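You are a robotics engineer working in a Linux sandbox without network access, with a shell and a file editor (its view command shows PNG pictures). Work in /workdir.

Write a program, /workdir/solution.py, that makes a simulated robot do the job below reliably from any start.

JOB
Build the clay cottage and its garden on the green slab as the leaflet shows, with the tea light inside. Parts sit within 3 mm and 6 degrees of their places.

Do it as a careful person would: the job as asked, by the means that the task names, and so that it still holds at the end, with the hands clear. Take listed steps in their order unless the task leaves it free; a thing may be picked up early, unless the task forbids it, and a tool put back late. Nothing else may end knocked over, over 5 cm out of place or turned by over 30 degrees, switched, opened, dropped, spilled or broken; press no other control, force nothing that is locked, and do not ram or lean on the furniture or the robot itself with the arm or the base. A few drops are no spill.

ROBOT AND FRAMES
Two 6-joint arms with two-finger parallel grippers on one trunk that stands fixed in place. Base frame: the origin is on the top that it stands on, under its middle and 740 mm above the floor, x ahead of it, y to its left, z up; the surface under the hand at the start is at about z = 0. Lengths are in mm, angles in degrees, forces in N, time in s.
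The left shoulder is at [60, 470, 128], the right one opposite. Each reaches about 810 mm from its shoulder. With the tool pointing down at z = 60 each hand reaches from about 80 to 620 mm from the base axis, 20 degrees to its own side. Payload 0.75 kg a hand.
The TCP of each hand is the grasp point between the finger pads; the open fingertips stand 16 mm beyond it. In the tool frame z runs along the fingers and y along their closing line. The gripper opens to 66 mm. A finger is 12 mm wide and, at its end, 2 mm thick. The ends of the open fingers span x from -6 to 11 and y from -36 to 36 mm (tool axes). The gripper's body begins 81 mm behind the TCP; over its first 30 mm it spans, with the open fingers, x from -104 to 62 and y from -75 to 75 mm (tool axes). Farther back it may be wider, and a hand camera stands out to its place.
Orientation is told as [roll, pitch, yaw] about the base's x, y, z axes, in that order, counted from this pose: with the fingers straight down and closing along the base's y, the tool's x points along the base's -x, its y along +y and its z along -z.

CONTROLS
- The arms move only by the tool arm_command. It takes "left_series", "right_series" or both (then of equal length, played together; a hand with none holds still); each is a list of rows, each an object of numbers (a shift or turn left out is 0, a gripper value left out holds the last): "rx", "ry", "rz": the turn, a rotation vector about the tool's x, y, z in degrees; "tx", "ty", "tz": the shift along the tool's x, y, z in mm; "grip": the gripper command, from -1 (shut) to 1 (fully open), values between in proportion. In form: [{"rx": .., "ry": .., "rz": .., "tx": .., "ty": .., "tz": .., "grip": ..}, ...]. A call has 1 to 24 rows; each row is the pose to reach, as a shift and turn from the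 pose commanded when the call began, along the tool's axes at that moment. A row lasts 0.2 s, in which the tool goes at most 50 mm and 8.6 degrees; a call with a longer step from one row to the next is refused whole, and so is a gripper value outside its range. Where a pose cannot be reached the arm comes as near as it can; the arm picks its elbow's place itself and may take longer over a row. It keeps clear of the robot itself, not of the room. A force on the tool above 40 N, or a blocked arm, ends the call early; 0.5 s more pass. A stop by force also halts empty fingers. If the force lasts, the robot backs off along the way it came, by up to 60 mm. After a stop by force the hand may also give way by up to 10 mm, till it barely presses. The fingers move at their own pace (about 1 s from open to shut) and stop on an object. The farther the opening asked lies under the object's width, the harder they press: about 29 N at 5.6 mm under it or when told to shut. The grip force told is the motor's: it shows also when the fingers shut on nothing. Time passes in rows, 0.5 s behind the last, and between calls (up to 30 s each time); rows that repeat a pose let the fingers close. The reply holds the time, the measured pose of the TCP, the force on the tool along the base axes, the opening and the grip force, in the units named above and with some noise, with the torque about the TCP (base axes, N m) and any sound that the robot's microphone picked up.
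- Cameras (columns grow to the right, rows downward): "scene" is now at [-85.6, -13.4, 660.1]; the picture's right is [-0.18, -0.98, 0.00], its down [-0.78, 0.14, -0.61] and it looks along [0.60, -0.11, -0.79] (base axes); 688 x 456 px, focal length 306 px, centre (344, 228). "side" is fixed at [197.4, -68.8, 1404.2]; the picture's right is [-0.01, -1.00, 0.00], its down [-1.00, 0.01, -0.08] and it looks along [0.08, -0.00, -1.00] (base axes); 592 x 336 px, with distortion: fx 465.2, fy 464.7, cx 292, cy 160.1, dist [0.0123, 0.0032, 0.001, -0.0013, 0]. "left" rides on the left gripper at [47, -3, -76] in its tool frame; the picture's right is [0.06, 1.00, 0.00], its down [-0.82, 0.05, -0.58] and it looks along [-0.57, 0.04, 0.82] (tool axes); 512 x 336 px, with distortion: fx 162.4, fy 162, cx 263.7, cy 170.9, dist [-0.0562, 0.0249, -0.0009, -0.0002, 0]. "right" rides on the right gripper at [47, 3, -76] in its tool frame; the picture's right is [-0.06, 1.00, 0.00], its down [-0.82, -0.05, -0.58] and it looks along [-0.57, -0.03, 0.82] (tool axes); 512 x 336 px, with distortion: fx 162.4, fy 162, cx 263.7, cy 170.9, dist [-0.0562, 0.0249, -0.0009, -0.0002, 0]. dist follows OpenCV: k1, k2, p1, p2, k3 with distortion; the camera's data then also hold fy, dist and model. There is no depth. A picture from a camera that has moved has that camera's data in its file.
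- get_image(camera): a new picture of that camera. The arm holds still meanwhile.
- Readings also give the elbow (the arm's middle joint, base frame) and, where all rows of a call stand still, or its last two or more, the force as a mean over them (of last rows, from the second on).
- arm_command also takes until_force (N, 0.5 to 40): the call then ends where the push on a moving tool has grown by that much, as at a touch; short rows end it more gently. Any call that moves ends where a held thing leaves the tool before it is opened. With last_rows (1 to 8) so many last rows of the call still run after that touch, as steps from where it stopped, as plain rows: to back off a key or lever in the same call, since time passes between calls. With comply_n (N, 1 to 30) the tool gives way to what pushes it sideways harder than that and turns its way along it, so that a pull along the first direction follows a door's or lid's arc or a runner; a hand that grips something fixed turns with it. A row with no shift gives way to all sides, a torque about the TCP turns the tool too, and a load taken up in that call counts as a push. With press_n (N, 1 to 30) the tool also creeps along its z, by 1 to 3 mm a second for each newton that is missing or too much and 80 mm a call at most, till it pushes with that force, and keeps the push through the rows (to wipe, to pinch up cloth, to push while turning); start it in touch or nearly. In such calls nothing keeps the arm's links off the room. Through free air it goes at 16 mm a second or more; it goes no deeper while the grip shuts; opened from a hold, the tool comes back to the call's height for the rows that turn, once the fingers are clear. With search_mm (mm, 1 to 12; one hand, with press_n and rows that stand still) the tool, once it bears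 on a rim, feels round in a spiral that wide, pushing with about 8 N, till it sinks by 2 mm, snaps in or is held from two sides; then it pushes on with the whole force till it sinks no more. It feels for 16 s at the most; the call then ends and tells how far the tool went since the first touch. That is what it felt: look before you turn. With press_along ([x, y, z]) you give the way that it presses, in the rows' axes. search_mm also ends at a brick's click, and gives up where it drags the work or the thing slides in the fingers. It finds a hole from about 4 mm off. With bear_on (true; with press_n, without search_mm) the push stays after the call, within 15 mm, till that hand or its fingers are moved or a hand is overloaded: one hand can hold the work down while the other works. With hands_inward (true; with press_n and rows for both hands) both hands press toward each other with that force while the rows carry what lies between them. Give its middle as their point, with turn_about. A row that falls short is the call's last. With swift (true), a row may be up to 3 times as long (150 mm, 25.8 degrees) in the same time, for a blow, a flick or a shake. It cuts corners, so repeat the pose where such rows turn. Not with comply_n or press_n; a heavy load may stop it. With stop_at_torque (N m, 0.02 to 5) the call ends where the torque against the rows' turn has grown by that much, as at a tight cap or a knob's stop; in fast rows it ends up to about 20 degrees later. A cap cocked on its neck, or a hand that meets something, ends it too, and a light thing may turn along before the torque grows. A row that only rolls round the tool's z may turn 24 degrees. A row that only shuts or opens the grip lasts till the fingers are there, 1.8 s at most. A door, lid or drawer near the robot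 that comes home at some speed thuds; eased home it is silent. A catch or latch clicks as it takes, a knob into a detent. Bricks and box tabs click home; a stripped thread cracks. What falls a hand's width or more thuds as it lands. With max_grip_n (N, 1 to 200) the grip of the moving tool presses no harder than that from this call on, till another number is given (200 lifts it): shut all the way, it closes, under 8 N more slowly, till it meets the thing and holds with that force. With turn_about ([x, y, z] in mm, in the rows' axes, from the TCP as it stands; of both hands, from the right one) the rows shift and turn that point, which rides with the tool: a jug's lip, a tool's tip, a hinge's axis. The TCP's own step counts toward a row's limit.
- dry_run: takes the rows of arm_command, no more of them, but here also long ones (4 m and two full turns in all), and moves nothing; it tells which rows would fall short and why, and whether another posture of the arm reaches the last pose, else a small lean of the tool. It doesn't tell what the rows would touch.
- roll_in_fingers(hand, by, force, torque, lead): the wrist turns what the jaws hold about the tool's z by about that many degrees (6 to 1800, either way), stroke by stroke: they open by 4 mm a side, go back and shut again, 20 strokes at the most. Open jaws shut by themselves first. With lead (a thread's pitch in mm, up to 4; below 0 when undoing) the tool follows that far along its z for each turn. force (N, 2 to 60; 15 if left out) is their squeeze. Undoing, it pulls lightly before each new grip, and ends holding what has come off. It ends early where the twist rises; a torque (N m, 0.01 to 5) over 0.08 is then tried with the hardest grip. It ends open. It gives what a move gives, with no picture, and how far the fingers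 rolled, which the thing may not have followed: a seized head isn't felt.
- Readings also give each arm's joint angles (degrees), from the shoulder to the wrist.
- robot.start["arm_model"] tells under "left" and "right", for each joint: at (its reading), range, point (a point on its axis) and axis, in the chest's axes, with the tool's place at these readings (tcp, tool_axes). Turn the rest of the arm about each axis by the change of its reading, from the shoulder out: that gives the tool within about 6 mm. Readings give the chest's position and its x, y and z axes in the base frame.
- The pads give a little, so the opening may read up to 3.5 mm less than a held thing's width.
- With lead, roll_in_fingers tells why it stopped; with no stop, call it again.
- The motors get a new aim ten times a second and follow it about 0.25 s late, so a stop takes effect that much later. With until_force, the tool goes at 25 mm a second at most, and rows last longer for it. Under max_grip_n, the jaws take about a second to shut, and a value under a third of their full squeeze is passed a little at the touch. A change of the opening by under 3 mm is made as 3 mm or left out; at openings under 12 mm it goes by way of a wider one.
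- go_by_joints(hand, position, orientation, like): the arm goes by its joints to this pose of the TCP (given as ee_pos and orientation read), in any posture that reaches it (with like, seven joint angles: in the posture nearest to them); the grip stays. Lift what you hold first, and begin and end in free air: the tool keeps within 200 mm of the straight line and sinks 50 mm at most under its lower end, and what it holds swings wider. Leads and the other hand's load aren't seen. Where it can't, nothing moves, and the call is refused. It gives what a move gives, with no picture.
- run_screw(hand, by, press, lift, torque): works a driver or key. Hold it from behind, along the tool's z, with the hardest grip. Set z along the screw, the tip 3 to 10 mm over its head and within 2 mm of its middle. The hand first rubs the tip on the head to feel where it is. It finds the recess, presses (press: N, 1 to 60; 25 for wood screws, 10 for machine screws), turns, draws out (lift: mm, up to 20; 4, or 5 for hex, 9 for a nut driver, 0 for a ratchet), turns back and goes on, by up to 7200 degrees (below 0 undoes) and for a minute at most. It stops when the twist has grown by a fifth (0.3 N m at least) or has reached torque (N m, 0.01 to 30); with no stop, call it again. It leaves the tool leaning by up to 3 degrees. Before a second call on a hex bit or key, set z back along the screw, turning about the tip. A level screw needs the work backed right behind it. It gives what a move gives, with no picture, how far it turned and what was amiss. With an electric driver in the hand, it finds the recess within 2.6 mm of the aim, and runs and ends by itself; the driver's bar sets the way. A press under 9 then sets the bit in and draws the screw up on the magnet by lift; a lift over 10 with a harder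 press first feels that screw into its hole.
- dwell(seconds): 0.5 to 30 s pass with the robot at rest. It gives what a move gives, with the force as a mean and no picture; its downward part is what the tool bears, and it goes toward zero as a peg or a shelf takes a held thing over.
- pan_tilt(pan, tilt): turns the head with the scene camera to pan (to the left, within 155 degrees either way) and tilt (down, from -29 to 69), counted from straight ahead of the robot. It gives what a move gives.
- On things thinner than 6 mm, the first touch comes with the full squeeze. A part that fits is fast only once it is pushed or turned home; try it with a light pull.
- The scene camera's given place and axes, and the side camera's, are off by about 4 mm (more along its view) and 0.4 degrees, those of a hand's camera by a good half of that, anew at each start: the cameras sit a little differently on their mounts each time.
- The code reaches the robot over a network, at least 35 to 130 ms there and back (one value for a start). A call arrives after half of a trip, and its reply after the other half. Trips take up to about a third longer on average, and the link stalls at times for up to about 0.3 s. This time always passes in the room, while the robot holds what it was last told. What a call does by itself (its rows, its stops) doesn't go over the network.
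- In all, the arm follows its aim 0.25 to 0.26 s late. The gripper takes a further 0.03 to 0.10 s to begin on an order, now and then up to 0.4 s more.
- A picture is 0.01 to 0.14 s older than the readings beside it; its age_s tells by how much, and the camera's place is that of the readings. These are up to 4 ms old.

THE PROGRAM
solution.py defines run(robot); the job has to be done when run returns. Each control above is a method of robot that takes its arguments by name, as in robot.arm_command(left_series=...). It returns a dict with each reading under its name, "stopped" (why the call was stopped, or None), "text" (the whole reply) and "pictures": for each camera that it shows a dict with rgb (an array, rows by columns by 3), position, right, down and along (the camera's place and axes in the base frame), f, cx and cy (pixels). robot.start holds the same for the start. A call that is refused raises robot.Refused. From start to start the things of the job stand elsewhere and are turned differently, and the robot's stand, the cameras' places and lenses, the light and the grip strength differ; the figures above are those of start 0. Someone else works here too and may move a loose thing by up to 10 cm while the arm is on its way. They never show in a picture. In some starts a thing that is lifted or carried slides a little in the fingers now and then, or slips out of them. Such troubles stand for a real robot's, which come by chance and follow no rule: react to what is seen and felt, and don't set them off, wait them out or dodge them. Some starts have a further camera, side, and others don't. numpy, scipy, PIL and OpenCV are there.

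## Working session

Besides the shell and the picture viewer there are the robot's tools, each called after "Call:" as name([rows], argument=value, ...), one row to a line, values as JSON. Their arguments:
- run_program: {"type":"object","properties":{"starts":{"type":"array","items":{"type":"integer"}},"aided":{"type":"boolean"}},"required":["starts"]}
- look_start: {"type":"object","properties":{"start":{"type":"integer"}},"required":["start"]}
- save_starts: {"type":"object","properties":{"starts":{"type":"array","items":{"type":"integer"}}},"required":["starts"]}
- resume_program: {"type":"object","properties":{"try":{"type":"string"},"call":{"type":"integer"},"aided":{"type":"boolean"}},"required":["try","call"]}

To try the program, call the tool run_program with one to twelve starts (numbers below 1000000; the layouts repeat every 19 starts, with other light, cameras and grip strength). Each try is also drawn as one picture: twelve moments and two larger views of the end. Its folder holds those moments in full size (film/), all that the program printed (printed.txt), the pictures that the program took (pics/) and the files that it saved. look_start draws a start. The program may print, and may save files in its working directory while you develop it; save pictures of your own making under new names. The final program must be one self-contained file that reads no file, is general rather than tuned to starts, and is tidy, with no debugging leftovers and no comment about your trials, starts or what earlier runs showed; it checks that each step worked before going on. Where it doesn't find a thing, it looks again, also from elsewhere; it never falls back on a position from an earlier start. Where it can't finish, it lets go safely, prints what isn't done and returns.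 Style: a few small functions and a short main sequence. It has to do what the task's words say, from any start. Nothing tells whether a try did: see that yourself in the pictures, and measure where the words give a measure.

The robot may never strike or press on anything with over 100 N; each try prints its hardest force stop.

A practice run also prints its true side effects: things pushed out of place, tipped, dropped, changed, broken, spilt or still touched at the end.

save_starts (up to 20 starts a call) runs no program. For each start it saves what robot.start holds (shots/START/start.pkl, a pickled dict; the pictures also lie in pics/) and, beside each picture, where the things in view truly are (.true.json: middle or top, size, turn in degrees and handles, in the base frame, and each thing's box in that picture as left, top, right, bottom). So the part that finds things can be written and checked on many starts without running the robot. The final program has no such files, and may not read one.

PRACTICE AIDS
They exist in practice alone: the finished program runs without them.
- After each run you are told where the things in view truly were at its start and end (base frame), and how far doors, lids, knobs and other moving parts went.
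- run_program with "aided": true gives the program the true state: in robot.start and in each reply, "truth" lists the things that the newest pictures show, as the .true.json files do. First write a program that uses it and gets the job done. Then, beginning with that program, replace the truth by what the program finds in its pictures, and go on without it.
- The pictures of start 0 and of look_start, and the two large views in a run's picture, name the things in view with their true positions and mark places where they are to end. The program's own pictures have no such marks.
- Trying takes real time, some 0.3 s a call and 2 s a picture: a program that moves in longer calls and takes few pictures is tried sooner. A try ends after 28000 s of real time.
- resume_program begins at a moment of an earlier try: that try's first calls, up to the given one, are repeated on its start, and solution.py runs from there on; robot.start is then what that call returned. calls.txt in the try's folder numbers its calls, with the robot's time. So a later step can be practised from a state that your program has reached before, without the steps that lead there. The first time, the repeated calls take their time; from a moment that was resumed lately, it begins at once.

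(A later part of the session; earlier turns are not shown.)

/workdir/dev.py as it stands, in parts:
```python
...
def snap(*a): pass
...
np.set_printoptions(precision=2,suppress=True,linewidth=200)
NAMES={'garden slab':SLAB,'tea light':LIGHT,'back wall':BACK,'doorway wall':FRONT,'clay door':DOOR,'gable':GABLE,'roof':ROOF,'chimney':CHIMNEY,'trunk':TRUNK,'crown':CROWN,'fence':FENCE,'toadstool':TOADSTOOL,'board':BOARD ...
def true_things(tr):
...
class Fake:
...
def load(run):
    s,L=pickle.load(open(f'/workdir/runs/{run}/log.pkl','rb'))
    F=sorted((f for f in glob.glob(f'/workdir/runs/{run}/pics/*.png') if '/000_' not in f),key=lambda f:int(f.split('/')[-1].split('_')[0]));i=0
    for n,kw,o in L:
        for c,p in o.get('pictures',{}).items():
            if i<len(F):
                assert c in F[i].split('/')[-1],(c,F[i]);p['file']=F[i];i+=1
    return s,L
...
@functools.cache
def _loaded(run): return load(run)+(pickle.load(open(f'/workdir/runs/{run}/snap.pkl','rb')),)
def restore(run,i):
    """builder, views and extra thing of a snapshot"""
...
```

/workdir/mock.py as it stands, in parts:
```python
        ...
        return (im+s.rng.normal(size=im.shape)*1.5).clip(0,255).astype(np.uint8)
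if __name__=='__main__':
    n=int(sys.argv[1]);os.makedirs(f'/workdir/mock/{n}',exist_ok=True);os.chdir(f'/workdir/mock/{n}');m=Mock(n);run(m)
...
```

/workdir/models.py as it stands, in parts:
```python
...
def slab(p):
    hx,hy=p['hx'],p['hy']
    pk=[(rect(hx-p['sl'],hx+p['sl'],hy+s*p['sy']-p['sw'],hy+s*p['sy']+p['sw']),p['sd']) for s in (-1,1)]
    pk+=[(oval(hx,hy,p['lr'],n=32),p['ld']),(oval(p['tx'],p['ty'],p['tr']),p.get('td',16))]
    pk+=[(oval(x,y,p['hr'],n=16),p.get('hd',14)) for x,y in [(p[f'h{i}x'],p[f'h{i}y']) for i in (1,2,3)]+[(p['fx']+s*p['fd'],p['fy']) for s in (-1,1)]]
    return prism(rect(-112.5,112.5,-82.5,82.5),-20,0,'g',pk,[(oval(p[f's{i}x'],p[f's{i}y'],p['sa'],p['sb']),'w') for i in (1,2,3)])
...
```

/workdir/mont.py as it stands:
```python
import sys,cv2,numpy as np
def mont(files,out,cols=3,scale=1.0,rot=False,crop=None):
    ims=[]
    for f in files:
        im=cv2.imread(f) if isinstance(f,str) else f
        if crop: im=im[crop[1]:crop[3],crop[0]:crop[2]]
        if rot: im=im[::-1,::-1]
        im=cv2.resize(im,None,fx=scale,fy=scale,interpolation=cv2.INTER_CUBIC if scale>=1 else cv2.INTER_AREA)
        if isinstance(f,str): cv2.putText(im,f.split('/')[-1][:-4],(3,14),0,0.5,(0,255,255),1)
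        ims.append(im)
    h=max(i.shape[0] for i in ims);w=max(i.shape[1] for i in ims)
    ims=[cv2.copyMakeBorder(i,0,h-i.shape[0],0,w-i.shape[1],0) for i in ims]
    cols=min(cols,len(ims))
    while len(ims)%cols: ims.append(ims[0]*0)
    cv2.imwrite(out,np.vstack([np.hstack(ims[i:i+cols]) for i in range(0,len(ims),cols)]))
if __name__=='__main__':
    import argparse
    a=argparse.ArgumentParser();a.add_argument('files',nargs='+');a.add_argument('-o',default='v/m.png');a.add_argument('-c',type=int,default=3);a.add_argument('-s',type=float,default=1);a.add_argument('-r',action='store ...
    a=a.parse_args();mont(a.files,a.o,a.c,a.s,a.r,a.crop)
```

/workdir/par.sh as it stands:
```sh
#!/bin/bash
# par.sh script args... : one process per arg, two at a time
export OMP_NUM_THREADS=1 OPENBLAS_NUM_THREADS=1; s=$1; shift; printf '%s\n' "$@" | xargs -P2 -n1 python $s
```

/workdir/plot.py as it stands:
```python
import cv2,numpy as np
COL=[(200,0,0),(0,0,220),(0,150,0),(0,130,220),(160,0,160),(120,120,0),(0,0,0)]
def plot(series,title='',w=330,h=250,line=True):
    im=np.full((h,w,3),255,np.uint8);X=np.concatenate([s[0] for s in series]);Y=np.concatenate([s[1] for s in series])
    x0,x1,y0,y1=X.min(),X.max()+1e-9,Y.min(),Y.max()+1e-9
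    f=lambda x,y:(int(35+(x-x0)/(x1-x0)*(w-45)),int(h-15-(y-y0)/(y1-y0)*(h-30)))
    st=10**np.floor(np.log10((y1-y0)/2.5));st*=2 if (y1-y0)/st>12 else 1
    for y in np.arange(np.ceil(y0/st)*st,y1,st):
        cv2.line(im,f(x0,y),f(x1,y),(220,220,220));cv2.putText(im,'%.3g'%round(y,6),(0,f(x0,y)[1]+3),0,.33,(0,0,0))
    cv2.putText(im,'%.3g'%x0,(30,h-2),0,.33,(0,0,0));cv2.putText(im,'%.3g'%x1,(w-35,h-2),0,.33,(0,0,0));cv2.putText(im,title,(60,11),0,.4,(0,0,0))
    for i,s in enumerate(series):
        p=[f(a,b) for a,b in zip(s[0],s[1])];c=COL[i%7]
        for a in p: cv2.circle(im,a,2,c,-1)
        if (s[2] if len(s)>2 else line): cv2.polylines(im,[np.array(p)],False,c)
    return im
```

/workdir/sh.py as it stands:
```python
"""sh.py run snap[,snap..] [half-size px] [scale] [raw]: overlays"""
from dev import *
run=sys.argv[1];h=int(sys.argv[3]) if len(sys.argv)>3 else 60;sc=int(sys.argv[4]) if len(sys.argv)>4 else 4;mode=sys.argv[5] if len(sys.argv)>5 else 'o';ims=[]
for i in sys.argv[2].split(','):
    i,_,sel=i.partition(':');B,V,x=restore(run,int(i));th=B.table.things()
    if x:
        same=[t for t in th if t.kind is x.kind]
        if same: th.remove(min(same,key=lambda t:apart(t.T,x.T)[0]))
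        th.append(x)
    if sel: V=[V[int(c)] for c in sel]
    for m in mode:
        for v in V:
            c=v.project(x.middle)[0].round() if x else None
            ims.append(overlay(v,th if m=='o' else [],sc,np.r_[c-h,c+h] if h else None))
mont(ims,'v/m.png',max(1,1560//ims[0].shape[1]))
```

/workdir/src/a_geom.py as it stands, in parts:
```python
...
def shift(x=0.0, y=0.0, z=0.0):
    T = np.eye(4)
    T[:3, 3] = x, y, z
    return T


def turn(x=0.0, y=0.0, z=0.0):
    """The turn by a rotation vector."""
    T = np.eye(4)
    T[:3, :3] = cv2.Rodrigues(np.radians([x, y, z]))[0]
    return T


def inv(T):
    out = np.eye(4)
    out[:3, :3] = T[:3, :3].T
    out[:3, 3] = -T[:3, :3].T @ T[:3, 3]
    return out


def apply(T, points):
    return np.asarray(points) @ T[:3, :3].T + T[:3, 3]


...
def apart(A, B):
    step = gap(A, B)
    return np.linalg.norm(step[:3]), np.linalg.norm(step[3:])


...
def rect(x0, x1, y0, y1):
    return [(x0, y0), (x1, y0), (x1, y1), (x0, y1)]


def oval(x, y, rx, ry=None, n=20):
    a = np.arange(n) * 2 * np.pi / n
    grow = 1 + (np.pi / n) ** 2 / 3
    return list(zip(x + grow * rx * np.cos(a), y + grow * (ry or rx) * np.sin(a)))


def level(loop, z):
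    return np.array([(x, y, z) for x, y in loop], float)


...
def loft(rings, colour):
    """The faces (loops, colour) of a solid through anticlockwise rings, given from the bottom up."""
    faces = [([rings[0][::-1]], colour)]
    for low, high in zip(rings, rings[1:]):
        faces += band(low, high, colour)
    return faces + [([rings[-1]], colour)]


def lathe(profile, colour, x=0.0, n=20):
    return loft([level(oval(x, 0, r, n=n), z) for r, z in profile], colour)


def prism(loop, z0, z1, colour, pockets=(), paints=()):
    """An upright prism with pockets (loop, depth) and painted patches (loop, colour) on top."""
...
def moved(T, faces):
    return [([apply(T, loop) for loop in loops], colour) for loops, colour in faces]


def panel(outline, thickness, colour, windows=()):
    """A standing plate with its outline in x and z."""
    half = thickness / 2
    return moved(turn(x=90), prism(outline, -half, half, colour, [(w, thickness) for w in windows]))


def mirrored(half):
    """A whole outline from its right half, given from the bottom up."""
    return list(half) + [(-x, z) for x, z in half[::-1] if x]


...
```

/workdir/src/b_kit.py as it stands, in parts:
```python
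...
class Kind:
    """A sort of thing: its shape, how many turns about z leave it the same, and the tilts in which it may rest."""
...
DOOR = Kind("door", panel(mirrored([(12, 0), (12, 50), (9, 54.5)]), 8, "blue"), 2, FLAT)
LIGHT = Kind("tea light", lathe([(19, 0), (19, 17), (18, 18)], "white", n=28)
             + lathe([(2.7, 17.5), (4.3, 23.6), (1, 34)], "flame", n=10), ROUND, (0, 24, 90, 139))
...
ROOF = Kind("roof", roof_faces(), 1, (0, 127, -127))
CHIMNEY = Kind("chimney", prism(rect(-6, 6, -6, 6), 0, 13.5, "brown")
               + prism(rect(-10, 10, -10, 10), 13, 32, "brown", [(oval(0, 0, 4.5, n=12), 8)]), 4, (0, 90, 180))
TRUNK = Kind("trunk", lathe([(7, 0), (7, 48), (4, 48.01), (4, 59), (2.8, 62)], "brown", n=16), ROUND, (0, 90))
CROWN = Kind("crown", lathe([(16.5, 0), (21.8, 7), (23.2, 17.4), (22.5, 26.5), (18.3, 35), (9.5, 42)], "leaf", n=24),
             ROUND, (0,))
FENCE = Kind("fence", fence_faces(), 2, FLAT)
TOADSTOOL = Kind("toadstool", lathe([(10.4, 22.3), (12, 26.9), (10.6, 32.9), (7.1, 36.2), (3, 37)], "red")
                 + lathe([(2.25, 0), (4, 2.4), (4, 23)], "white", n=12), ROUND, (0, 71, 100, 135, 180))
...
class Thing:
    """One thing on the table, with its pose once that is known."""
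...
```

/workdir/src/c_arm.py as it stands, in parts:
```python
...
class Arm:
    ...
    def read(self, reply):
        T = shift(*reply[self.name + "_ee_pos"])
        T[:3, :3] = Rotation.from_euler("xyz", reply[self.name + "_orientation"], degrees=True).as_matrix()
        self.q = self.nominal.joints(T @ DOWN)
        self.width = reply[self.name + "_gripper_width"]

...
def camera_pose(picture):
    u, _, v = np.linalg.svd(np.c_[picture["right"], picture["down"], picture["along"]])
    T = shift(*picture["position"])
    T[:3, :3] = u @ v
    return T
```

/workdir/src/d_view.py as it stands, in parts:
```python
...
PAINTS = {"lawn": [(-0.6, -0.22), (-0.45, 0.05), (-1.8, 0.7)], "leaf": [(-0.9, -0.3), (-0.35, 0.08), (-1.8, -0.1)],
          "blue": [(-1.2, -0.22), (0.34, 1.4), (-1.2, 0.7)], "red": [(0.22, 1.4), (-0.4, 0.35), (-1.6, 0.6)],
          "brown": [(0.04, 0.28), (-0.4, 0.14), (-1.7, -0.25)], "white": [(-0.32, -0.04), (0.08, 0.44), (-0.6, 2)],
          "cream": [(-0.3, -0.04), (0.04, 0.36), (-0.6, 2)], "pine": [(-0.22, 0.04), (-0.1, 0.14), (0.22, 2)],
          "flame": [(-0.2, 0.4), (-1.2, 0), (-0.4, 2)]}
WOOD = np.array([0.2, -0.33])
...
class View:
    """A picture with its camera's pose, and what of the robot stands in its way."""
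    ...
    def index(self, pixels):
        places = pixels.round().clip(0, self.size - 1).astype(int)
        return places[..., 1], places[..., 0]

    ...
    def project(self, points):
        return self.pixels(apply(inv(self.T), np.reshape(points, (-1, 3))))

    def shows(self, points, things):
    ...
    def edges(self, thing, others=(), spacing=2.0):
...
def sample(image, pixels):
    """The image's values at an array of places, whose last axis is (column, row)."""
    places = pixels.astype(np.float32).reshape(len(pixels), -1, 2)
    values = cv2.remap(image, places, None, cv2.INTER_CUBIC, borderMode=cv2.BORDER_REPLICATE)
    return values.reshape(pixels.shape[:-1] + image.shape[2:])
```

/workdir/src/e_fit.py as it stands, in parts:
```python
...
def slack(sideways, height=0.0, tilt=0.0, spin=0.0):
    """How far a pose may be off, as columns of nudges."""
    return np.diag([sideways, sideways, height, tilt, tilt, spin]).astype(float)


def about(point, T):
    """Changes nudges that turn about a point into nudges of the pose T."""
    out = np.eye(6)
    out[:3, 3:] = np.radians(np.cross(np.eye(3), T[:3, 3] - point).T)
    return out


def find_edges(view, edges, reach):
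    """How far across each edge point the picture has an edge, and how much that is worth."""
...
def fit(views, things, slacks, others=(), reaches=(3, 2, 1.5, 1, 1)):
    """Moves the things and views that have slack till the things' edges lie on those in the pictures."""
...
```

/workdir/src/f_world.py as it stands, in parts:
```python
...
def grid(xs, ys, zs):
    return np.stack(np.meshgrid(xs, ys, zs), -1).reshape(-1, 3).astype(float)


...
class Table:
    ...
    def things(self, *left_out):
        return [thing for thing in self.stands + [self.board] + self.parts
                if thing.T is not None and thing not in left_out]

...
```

View /workdir/v/m.png

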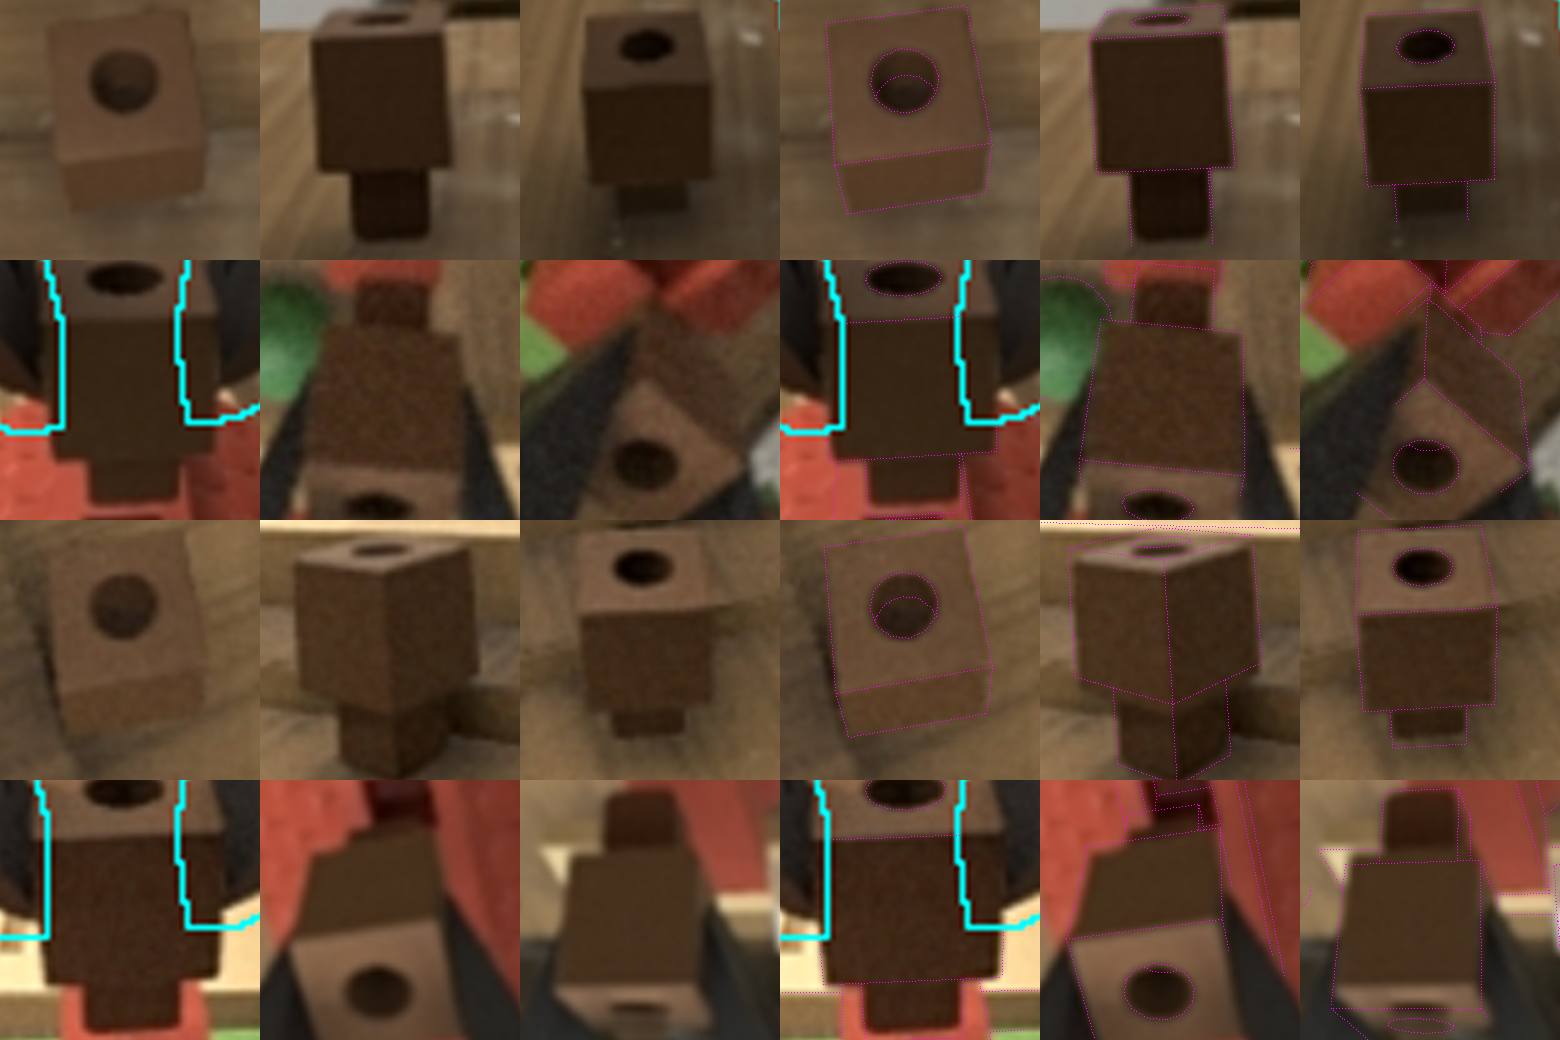

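```bash
cd /workdir && cat > t18.py <<'E'
from dev import *
name=sys.argv[1]
def crown(p):
    a,b,zc,r0=p
    zs=np.array([0,4,9,14,19,24,29,33,37,40]); top=zc+b
    prof=[(a*np.sqrt(max(1-((z-zc)/b)**2,0.01)),z) for z in zs if z<top-0.7]; prof[0]=(prof[0][0]+r0,0)
    return lathe(prof+[(3,top-0.1)],'leaf',n=24)
def toad(p):
    a,b,zc,z0,rs,t=p
    zs=np.linspace(z0,zc+b-0.5,7)
    return lathe([(a*np.sqrt(max(1-((z-zc)/b)**2,0.01)),z) for z in zs],'red')+lathe([(rs-t*.73,0),(rs,t),(rs,z0+.5)],'white',n=12)
def fence(p):
    w,zt,zp,th,r1,r2,rh,rt,zb=p
    picket = panel(mirrored([(w, zb), (w, zt), (1, zp)]), th, "white")
    faces = [face for x in range(-28, 29, 14) for face in moved(shift(x), picket)]
    for x, z in ((-28, r1), (28, r2)):
        faces += panel(rect(-27, 27, z, z + rh), rt, "white")
        faces += lathe([(2.25, 0), (4, 2.4), (4, zb+.1)], "white", x, 12)
    return faces
def roof(p):
    zi,xi,xo,zo,zr,L,w,sx,sw,top=p
    slopes = panel(mirrored([(0, zi), (xi, 0), (xo, zo), (w, zr)]), 2*L+.1, "red")
    ridge = prism(rect(-L, L, -w, w), zr-.1, top, "red", [(rect(sx-sw, sx+sw, -sw, sw), 12)])
    return moved(turn(z=90), slopes) + ridge
M={'chimney':(CHIMNEY,lambda p:loft([level(rect(-w,w,-w,w),z) for w,z in((p[0]-p[1],0),(p[0],p[2]),(p[0],p[3]+.5))],'brown')+prism(rect(-p[4],p[4],-p[4],p[4]),p[3],p[6],'brown',[(oval(0,0,p[5],n=12),8)]),[6,1.2,2.4,12,10,4.7,32]),
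'crown':(CROWN,crown,[23,23,19,2]),
'trunk':(TRUNK,lambda p:lathe([(p[0]-p[1],0),(p[0],p[2]),(p[0],p[3]),(p[4],p[3]+.01),(p[4],p[7]-p[5]),(p[4]-p[6],p[7])],'brown',n=16),[7,1.5,2.4,48,4,3,1.2,62]),
'toadstool':(TOADSTOOL,toad,[11.7,10.5,26.7,22.3,4,2.4]),
'fence':(FENCE,fence,[4,38.5,42,6,17.5,29.5,4.8,3.7,12.3]),
'roof':(ROOF,roof,[40,48,54,7.7,44,56.2,11,26,6.5,64]),
'light':(LIGHT,lambda p:lathe([(p[0]-p[1],0),(p[0],1.5),(p[0],p[2]-1.5),(p[0]-p[3],p[2])],'white',n=28)+lathe([(p[4],17.5),(p[5],p[6]),(p[7],p[8])],'flame',n=10),[19,.5,18,1,2.7,4.3,23.6,1,34]),
'door':(DOOR,lambda p:panel(mirrored([(p[0],0),(p[0],p[1]),(p[2],p[3])]),p[4],'blue'),[12,50,9,54.5,8]),
}
kind,make,p=M[name];p=np.array(p,float);D=[]
for run in ('013_start6','013_start7','013_start1','013_start5'):
    S=pickle.load(open(f'runs/{run}/snap.pkl','rb'))
    for i,x in enumerate(S):
        if x['extra'] and x['extra'][0]==kind.name and len(x['views'])==3 and len(D)<12:
            B,V,t=restore(run,i);th=B.table.things();same=[u for u in th if u.kind is kind];th.remove(min(same,key=lambda u:apart(u.T,t.T)[0]));
            if run=='013_start1' and i==67: t.T=t.T@turn(z=180)
            D.append([V,t.T,th,[v.T for v in V]])
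def score(p,keep=False):
    k=Kind('x',make(p));s=n=0
    for d in D:
        V,T,th,VT=d;t=Thing(k,T)
        for v,u in zip(V,VT): v.T=u
        fit(V,[t],{t:about(apply(T,k.heart),T)@slack(2,2,2,2),**dict.fromkeys(V,slack(.4,.4,.1,.1))},th,(1,1))
        if keep: d[1]=t.T
        for v in V:
            e=v.edges(t,th,1)
            if len(e)>5: o,w=find_edges(v,e,1);s+=(w*np.exp(-o**2/(2*.5**2))).sum();n+=w.sum()
    return s/n
s=score(p,True);print(name,len(D),'start',s)
for h in (1,.7,.6):
    for j in range(len(p)):
        d=np.eye(len(p))[j]*h;a,b=score(p-d),score(p+d);c=a+b-2*s
        p=p+d*(np.clip((a-b)/(2*c),-1,1) if c<0 else np.sign(b-a));s=score(p,True)
    print(name,round(s,3),p,flush=True)
E
time ./par.sh t18.py chimney crown trunk toadstool fence roof light door
```

```text
crown 5 start 0.4251711099906987
crown 0.547 [24.   23.6  18.88  1.  ]
chimney 4 start 0.6825591316190316
chimney 0.733 [ 5.86  1.09  2.55 12.9  10.01  4.52 31.95]
crown 0.605 [23.77 24.3  18.94  0.4 ]
chimney 0.76 [ 5.77  1.48  1.85 12.73  9.93  4.42 31.81]
crown 0.624 [23.69 24.58 18.34 -0.15]
chimney 0.771 [ 5.76  1.36  2.16 12.56  9.86  4.36 31.79]
trunk 4 start 0.6452615609619334
trunk 0.712 [ 6.89  1.47  3.4  47.88  3.85  2.    1.16 62.1 ]
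trunk 0.733 [ 6.8   1.26  2.7  47.84  3.78  2.2   1.26 62.18]
toadstool 11 start 0.7231328543340279
toadstool 0.778 [11.77 11.09 27.1  22.39  3.95  2.08]
trunk 0.731 [ 6.75  0.66  2.36 47.73  3.74  2.16  1.44 62.24]
toadstool 0.776 [11.69 11.01 27.26 22.15  3.91  2.13]
toadstool 0.774 [11.67 10.9  27.34 22.06  3.91  2.14]
fence 5 start 0.6679517274692849
fence 0.67 [ 4.14 38.92 41.    5.93 17.44 29.44  4.96  3.72 12.18]
fence 0.659 [ 4.17 38.22 41.13  5.83 17.25 29.19  5.04  3.71 12.09]
roof 6 start 0.6046650903369688
roof 0.622 [39.07 48.07 54.22  7.72 44.3  56.32 10.97 25.95  6.61 64.04]
fence 0.668 [ 4.22 38.82 41.19  5.86 17.16 29.16  5.14  3.6  12.04]
light 8 start 0.6123069113115659
light 0.753 [19.13  0.97 17.48  2.    2.54  3.92 22.6   0.71 34.11]
roof 0.613 [38.94 48.77 54.25  7.49 44.28 56.52 10.95 25.88  6.63 64.03]
light 0.8 [19.02  0.27 17.86  2.34  2.55  3.9  21.9   0.69 34.31]
light 0.803 [18.99  0.48 17.97  1.74  2.46  3.92 22.36  0.68 34.91]
roof 0.622 [39.54 49.22 54.31  7.43 44.28 56.65 10.9  25.9   6.56 64.1 ]
door 8 start 0.65946847197694
door 0.732 [11.68 49.    9.07 53.5   7.76]
door 0.738 [11.7  48.32  9.07 53.4   7.7 ]
door 0.735 [11.73 47.72  9.11 54.    7.67]
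real	1m5.551s
user	1m54.667s
sys	0m7.100s
```

```bash
cd /workdir && python sh.py 013_start7 96,97 65 2 ro && cp v/m.png v/a.png && python sh.py 013_start6 106,107 65 2 ro && python -c "
import cv2,numpy as np
cv2.imwrite('v/m.png',np.vstack([cv2.imread('v/a.png'),cv2.imread('v/m.png')]))"
```

```text
(no output)
```

View /workdir/v/m.png

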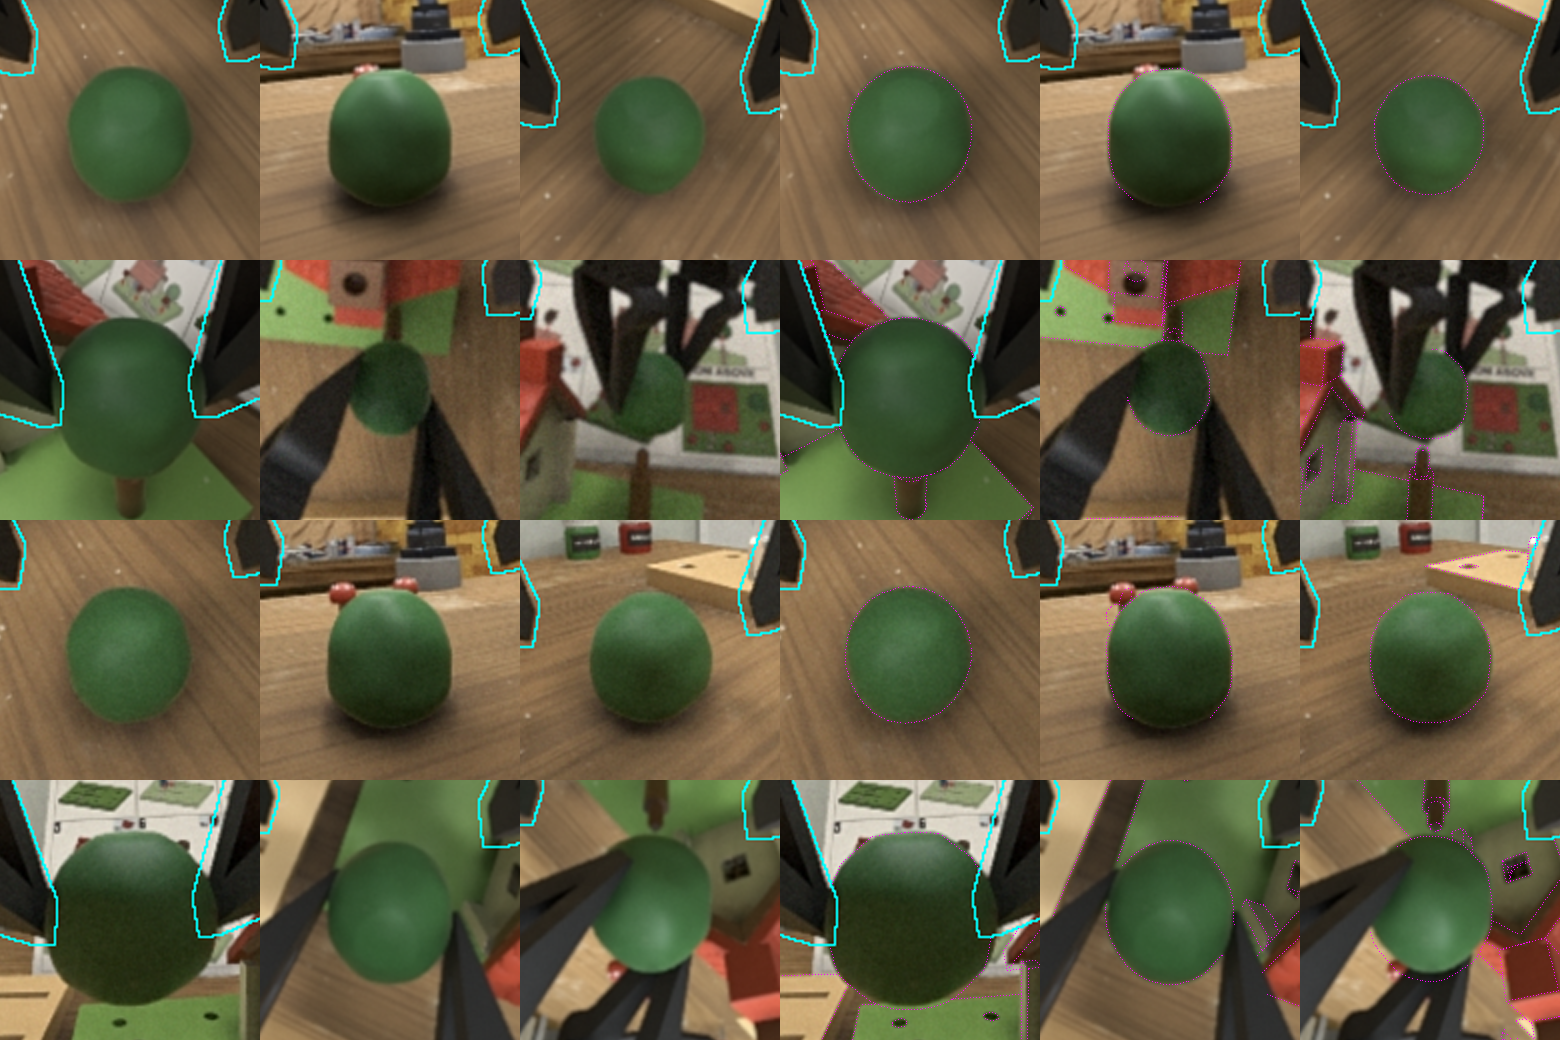

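```bash
cd /workdir && python - <<'E'
s=open('t18.py').read()
s=s.replace("'crown':(CROWN,crown,[23,23,19,2]),","'crown':(CROWN,lambda p:lathe([(p[0],0),(p[1],p[2]),(p[3],p[4]),(p[5],p[6]),(p[7],p[8]),(p[9],p[10])],'leaf',n=24),[16.5,21.8,7,23.2,17.4,22.5,26.5,18.3,35,9.5,42]),\n'crown2':(CROWN,lambda p:lathe([(p[0],0),(p[1],p[2]),(p[3],p[4]),(p[5],p[6]),(p[7],p[8])],'leaf',n=24),[16.5,23,9,23,25,18.3,35,9.5,42]),")
s=s.replace("for h in (1,.7,.6):","for h in (1,.7,.6,.5,.5):").replace("slack(2,2,2,2)","slack(2,2,.3 if kind is CROWN else 2,2)")
open('t18.py','w').write(s)
E
./par.sh t18.py crown crown2
cat > t19.py <<'E'
from dev import *
R=collections=None
import collections
R=collections.defaultdict(list)
for run in ('013_start6','013_start7','013_start1','013_start5'):
    S=pickle.load(open(f'runs/{run}/snap.pkl','rb'))
    for i,x in enumerate(S):
        if x['tag']=='recheck':
            B,V,t=restore(run,i);th=B.table.things();same=[u for u in th if u.kind is t.kind];th.remove(min(same,key=lambda u:apart(u.T,t.T)[0]))
            for v in V:
                e=v.edges(t,th,1.5)
                if len(e)<6: continue
                o,w=find_edges(v,e,1);g=v.image.mean(2)
                a,b=(sample(g,e.pixels+(o[:,None]+k)*e.across) for k in(-2,2))
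                ok=(w>.9)&(abs(o)<1)&e.outline
                R[run[-1]+v.cam]+=list(np.c_[(a-b)/(a+b+1),o][ok])
for k,r in R.items():
    r=np.array(r);print(k,len(r),np.polyfit(r[:,0],r[:,1],1),[round(float(np.median(r[(r[:,0]>a)&(r[:,0]<a+.2),1])),2) for a in np.arange(-.6,.5,.2)])
E
python t19.py 2>&1 | grep -v Warn
```

```text
crown2 5 start 0.5824473799154223
crown2 0.646 [15.5  22.65  9.01 23.04 24.45 18.27 35.02  9.06 42.03]
crown 5 start 0.6214319352641221
crown 0.659 [15.5  21.71  6.92 23.16 16.4  22.46 26.44 18.35 35.1   9.29 42.03]
crown2 0.663 [14.8  22.56  8.31 23.15 23.75 18.08 34.94  9.05 42.02]
crown 0.682 [14.8  21.64  6.73 23.27 15.7  22.41 26.45 18.13 35.11  8.75 42.21]
crown2 0.662 [14.98 22.48  8.49 23.19 23.3  18.16 34.92  8.99 42.02]
crown 0.684 [14.69 21.6   6.72 23.33 15.21 22.39 26.73 18.1  35.18  9.05 42.26]
crown2 0.662 [14.78 22.45  8.23 23.29 22.92 18.17 34.87  9.02 42.08]
crown 0.688 [14.61 21.64  6.85 23.36 15.12 22.38 26.88 18.13 35.26  9.33 42.35]
crown2 0.659 [14.95 22.4   8.12 23.32 22.42 18.25 34.79  8.8  42.06]
crown 0.69 [14.52 21.67  6.93 23.38 14.91 22.37 27.03 18.1  35.29  9.05 42.4 ]
  return _methods._mean(a, axis=axis, dtype=dtype,
  ret = ret.dtype.type(ret / rcount)
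6left 3403 [ 0.59 -0.11] [-0.35, -0.19, -0.21, -0.13, 0.06, 0.22]
6right 3024 [ 0.07 -0.14] [-0.29, -0.22, -0.16, -0.11, -0.05, -0.38]
7left 2992 [ 0.63 -0.16] [-0.38, -0.28, -0.3, -0.13, 0.03, 0.2]
7right 2679 [ 0.37 -0.07] [-0.22, -0.18, -0.14, -0.03, -0.01, 0.12]
1right 1285 [ 0.05 -0.22] [-0.28, -0.13, -0.35, -0.19, -0.31, -0.34]
1left 2730 [ 0.34 -0.11] [-0.31, -0.24, -0.14, -0.09, 0.0, 0.07]
5right 284 [-0.27 -0.46] [nan, -0.36, -0.6, -0.61, -0.56, -0.44]
5left 774 [ 0.38 -0.2 ] [-0.41, -0.2, -0.38, -0.16, -0.11, 0.07]
```

```bash
cd /workdir && cat > t20.py <<'E'
from dev import *
for run in ('013_start6','013_start7','013_start5'):
    S=pickle.load(open(f'runs/{run}/snap.pkl','rb'))
    R={}
    for i,x in enumerate(S[:60]):
        if x['tag'] in('cal','survey') or i%4==0:
            B,V,t=restore(run,i);th=B.table.things()
            for v in V:
                p=apply(B.table.slab.T,grid(range(45,110,6),range(-45,20,6),0.5));ok=v.shows(p,th)
                soft=v.image+8;tones=np.log(np.dstack([soft[...,0]/soft[...,1],soft[...,2]/soft[...,1],soft.mean(2)]))
                unlike = np.abs(tones[..., :2] - WOOD).max(2) + v.mask
                if ok.sum()>20: R.setdefault(v.cam,[]).append(np.r_[np.median(tones[v.index(v.project(p[ok]))],0),np.median(tones[unlike<.13],0),np.log(soft.mean())])
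    for c,r in R.items():
        r=np.array(r);print(run[-1],c,len(r),np.median(r,0),r.std(0),np.corrcoef(r[:,2],r[:,6])[0,1].round(2))
E
python t20.py 2>&1 | grep -v -i "warn\|c /="
```

```text
  c = cov(x, y, rowvar, dtype=dtype)
  c *= np.true_divide(1, fact)
  c *= np.true_divide(1, fact)
6 left 15 [-0.24 -0.58  4.91  0.19 -0.32  4.78  4.65] [0.01 0.05 0.08 0.01 0.01 0.12 0.07] 0.68
6 right 20 [-0.22 -0.58  4.92  0.21 -0.33  4.82  4.68] [0.01 0.02 0.09 0.01 0.01 0.09 0.11] 0.4
6 scene 1 [-0.19 -0.62  4.94  0.24 -0.39  4.89  4.83] [0. 0. 0. 0. 0. 0. 0.] nan
7 left 16 [-0.22 -0.57  4.98  0.21 -0.33  4.87  4.65] [0.01 0.03 0.15 0.01 0.01 0.1  0.11] 0.92
7 right 12 [-0.22 -0.47  4.93  0.2  -0.3   4.78  4.6 ] [0.02 0.06 0.17 0.01 0.01 0.11 0.09] 0.75
7 scene 4 [-0.22 -0.59  4.95  0.21 -0.37  4.86  4.81] [0.   0.   0.01 0.   0.   0.   0.  ] -0.63
5 left 13 [-0.21 -0.58  4.89  0.22 -0.35  4.74  4.5 ] [0.01 0.03 0.08 0.01 0.01 0.07 0.1 ] 0.79
5 right 8 [-0.24 -0.55  5.08  0.18 -0.34  4.9   4.7 ] [0.01 0.06 0.07 0.01 0.01 0.06 0.08] 0.45
5 scene 2 [-0.08 -0.63  4.97  0.28 -0.37  4.9   4.79] [0. 0. 0. 0. 0. 0. 0.] 1.0
```

```bash
cd /workdir && cat > t21.py <<'E'
from dev import *
def tones_of(img):
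    soft=cv2.GaussianBlur(img.astype(np.float32),(0,0),.7)+8
    return np.log(np.dstack([soft[...,0]/soft[...,1],soft[...,2]/soft[...,1],soft.mean(2)]))
def wood_of(p):
    v=View(p,camera_pose(p));g=grid(range(0,560,10),range(-450,450,10),0);g=g[apply(inv(v.T),g)[:,2]>50];g=g[v.shows(g,[])]
    t=tones_of(p['rgb'])[v.index(v.project(g))];w=np.median(t,0)
    for _ in range(3): w=np.median(t[(abs(t-w)<(.1,.1,.5)).all(1)],0)
    return w
if __name__=='__main__':
  R={}
  for n in range(19):
    s=Fake(n).start;print(n,*[wood_of(s['pictures'][c]) for c in('scene','left','right')])
  for run in ('013_start6','013_start7','013_start5','013_start1'):
    S=pickle.load(open(f'runs/{run}/snap.pkl','rb'));s=load(run)[0];W={c:wood_of(s['pictures'][c]) for c in('scene','left','right')}
    for i,x in enumerate(S[:40 if run[-1]=='5' else 160]):
        if len(x['views'])==3 or i%5==0:
            B,V,t=restore(run,i);th=B.table.things();todo=[B.table.slab]+B.table.stands[1+(run[-1]=='5'):]
            if t: same=[u for u in th if u.kind is t.kind];th.remove(min(same,key=lambda u:apart(u.T,t.T)[0]));todo.append(t);th.append(t)
            for v in V:
                T=tones_of(v.image)-W[v.cam]
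                for u in todo:
                    e=v.edges(u,th,3 if u is t else 30)
                    if len(e)<6: continue
                    c=T[v.index(e.pixels-1.5*e.across)]
                    for p in set(e.paints): R.setdefault(p,[]).extend(c[e.paints==p])
                g=grid(range(0,560,30),range(-450,450,30),9.5);g=g[apply(inv(v.T),g)[:,2]>50]
                if len(g): g=g[v.shows(g,th)];R.setdefault('wood',[]).extend(T[v.index(v.project(g))])
  pickle.dump(R,open('v/col.pkl','wb'))
  ims=[]
  for p,c in R.items():
    c=np.array(c);c=c[np.random.permutation(len(c))[:5000]];im=np.full((250,500,3),255,np.uint8)
    X=lambda a:int(125+a*100);Y=lambda b:int(140-b*120);Z=lambda z:int(90-z*80)
    for k in np.arange(-2,1.3,.2):
        g=(150,)*3 if abs(k)<.01 else (230,)*3
        if abs(k)<1.21: im[:,X(k)]=g;im[:,250+X(k)]=g
        if 0<=Y(k)<250: im[Y(k),:250]=g
        if 0<=Z(k)<250: im[Z(k),250:]=g
    for a,b,z in c: cv2.circle(im,(X(a),Y(b)),0,(0,0,0));cv2.circle(im,(250+X(a),Z(z)),0,(0,0,0))
    r=PAINTS.get(p.split()[0])
    if r: cv2.rectangle(im,(X(r[0][0]),Y(r[1][0])),(X(r[0][1]),Y(r[1][1])),(0,0,255));cv2.rectangle(im,(250+X(r[0][0]),Z(r[2][0])),(250+X(r[0][1]),Z(r[2][1])),(0,0,255))
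    cv2.putText(im,p,(3,15),0,.5,(255,0,0));im[:,-1]=0;im[-1]=0;ims.append(im)
  mont(ims,'v/m.png',3)
E
python t21.py
```

```text
0 [ 0.27 -0.39  4.89] [ 0.2  -0.33  4.77] [ 0.23 -0.34  4.83]
1 [ 0.19 -0.36  4.87] [ 0.21 -0.35  4.8 ] [ 0.23 -0.35  4.73]
2 [ 0.17 -0.28  5.01] [ 0.22 -0.32  4.64] [ 0.2  -0.3   4.79]
3 [ 0.2  -0.36  4.95] [ 0.27 -0.37  4.85] [ 0.22 -0.35  4.84]
4 [ 0.19 -0.33  5.03] [ 0.2  -0.27  4.94] [ 0.18 -0.31  4.94]
5 [ 0.35 -0.44  4.72] [ 0.24 -0.36  4.61] [ 0.19 -0.34  4.62]
6 [ 0.24 -0.39  4.85] [ 0.2  -0.32  4.75] [ 0.21 -0.33  4.79]
7 [ 0.21 -0.36  4.86] [ 0.21 -0.33  4.87] [ 0.2  -0.3   4.89]
8 [ 0.25 -0.39  4.86] [ 0.25 -0.35  4.71] [ 0.23 -0.35  4.75]
9 [ 0.18 -0.33  5.05] [ 0.23 -0.33  4.73] [ 0.22 -0.31  4.66]
10 [ 0.18 -0.32  4.91] [ 0.2  -0.33  4.71] [ 0.18 -0.3   4.58]
11 [ 0.18 -0.34  4.91] [ 0.25 -0.38  4.85] [ 0.23 -0.35  4.88]
12 [ 0.19 -0.35  4.86] [ 0.23 -0.37  4.83] [ 0.16 -0.3   4.74]
13 [ 0.24 -0.37  4.82] [ 0.23 -0.36  4.75] [ 0.18 -0.31  4.7 ]
14 [ 0.19 -0.35  4.97] [ 0.23 -0.38  4.75] [ 0.19 -0.34  4.81]
15 [ 0.22 -0.36  4.74] [ 0.23 -0.37  4.65] [ 0.25 -0.37  4.64]
16 [ 0.23 -0.36  4.94] [ 0.2  -0.32  4.74] [ 0.19 -0.33  4.95]
17 [ 0.2  -0.33  4.74] [ 0.2  -0.3   4.83] [ 0.2  -0.32  4.79]
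18 [ 0.25 -0.37  4.85] [ 0.26 -0.37  4.71] [ 0.25 -0.36  4.64]
```

View /workdir/v/m.png

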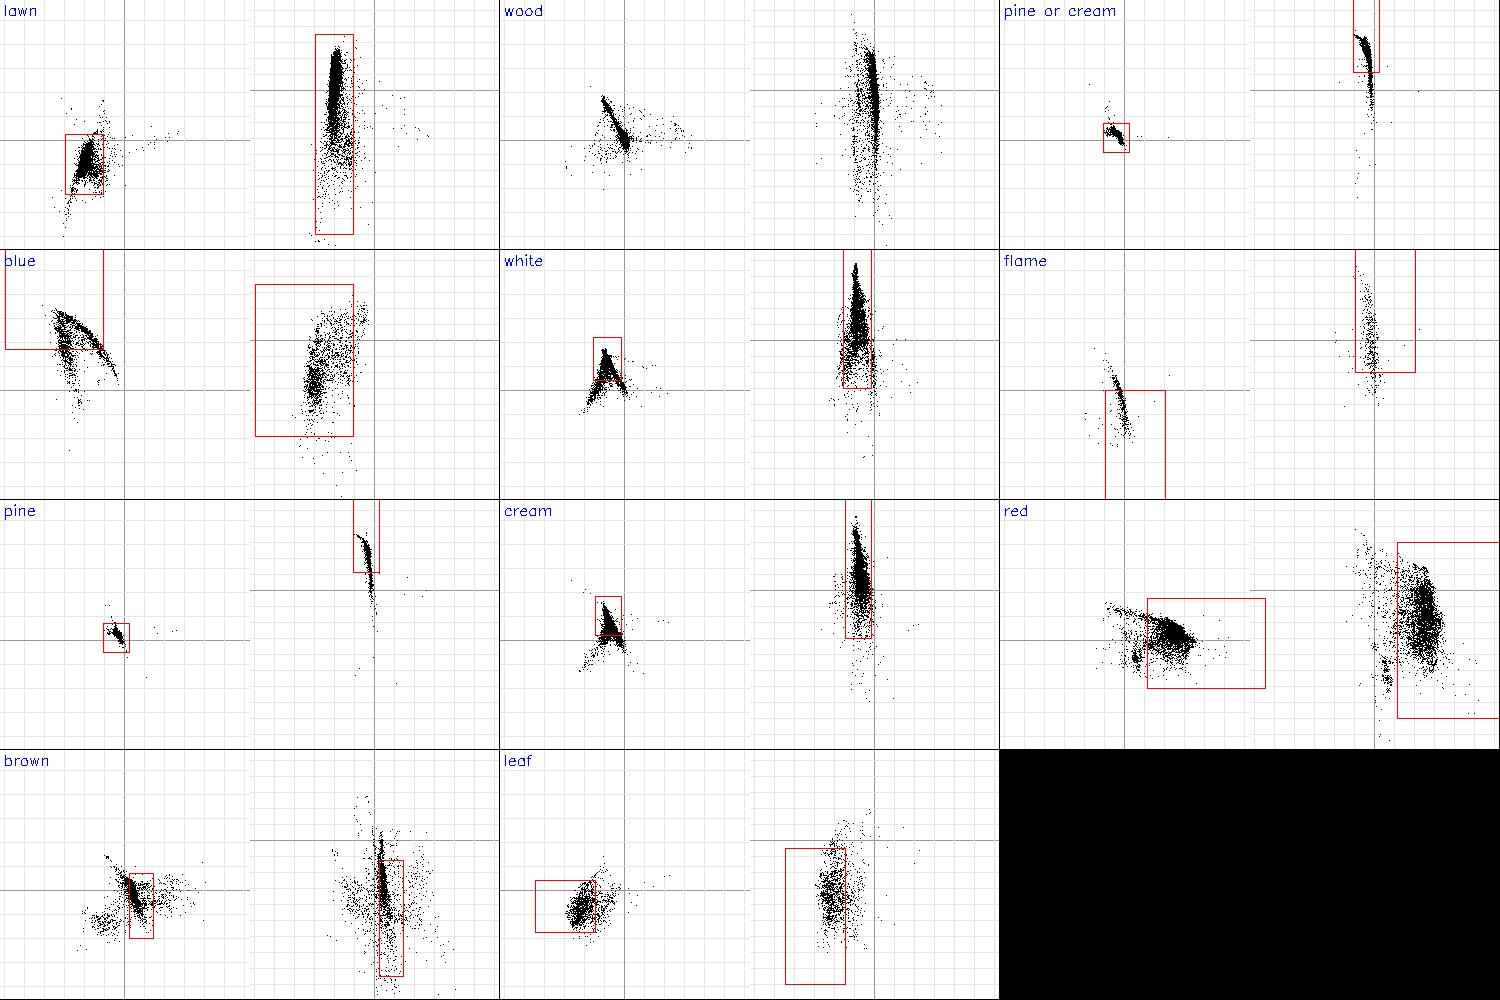

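```bash
cd /workdir && python sh.py 013_start6 137,141,160:1 43 3 ro && cp v/m.png v/a.png && python sh.py 013_start6 137 0 1 o && python -c "
import cv2,numpy as np
a,b=cv2.imread('v/a.png'),cv2.imread('v/m.png');w=min(a.shape[1],b.shape[1])
cv2.imwrite('v/m.png',np.vstack([a[:,:w],b[:,:w]]))"; grep "#13[78]\|#14[01]\|#16[01]" runs/013_start6/notes.txt
```

```text
[922] gauge slip (0.26 -0.14 -0.02 -0.67 0.54 -0.19) merit 0.63 off (-2.8 0.3 33.4 0.9 0.2 0) corr (-0.28 0.03 -0.45 -0.04 0.01 0.07) doubt (0.1 0.2 0.1 0.3 0.3 1.3) #137
[933] gauge slip (0.24 0.18 -0.74 -0.56 -0.04 -0.15) merit 0.58 off (0.4 -0.3 14.2 0.3 -0.1 0) corr (-0.23 -0.02 -0.76 -0.02 -0.02 0.05) doubt (0.1 0.2 0.1 0.4 0.3 1.4) #138
[939] gauge slip (0.09 0.02 -0.04 -0.28 0.15 -0.08) merit 0.55 off (2 0 11 0.4 -0.1 0) corr (-0.22 0.04 -0.99 0.01 0.02 0.09) doubt (0.1 0.2 0.1 0.4 0.3 1.4) #140
[944] gauge slip (-0.04 0.03 0 -0.06 -0.11 -0.34) merit 0.52 off (1.4 1.2 12.4 0.4 -0.4 0) corr (-0.2 0.1 -1.2 0 0 0.1) doubt (0.1 0.2 0.1 0.4 0.3 1.4) #141
[1047] gauge slip (-0.01 -0.07 -0.26 0.23 -0.48 -0.48) merit 0.53 off (-0.5 -0.9 4.5 -0.8 -0.4 0) corr (-0.4 0.3 -1.5 0 -0.1 0.2) doubt (0.2 0.4 0.1 0.9 0.4 1.4) #160
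[1050] gauge slip (0.2 0.07 0.2 -0.23 0.91 0.03) merit 0.67 off (-0.6 -0.6 -0.6 0.2 1.1 0) corr (-0.2 0.4 -1.2 0.1 -0.2 0.2) doubt (0.3 0.8 0.1 1.5 0.7 1.4) #161
```

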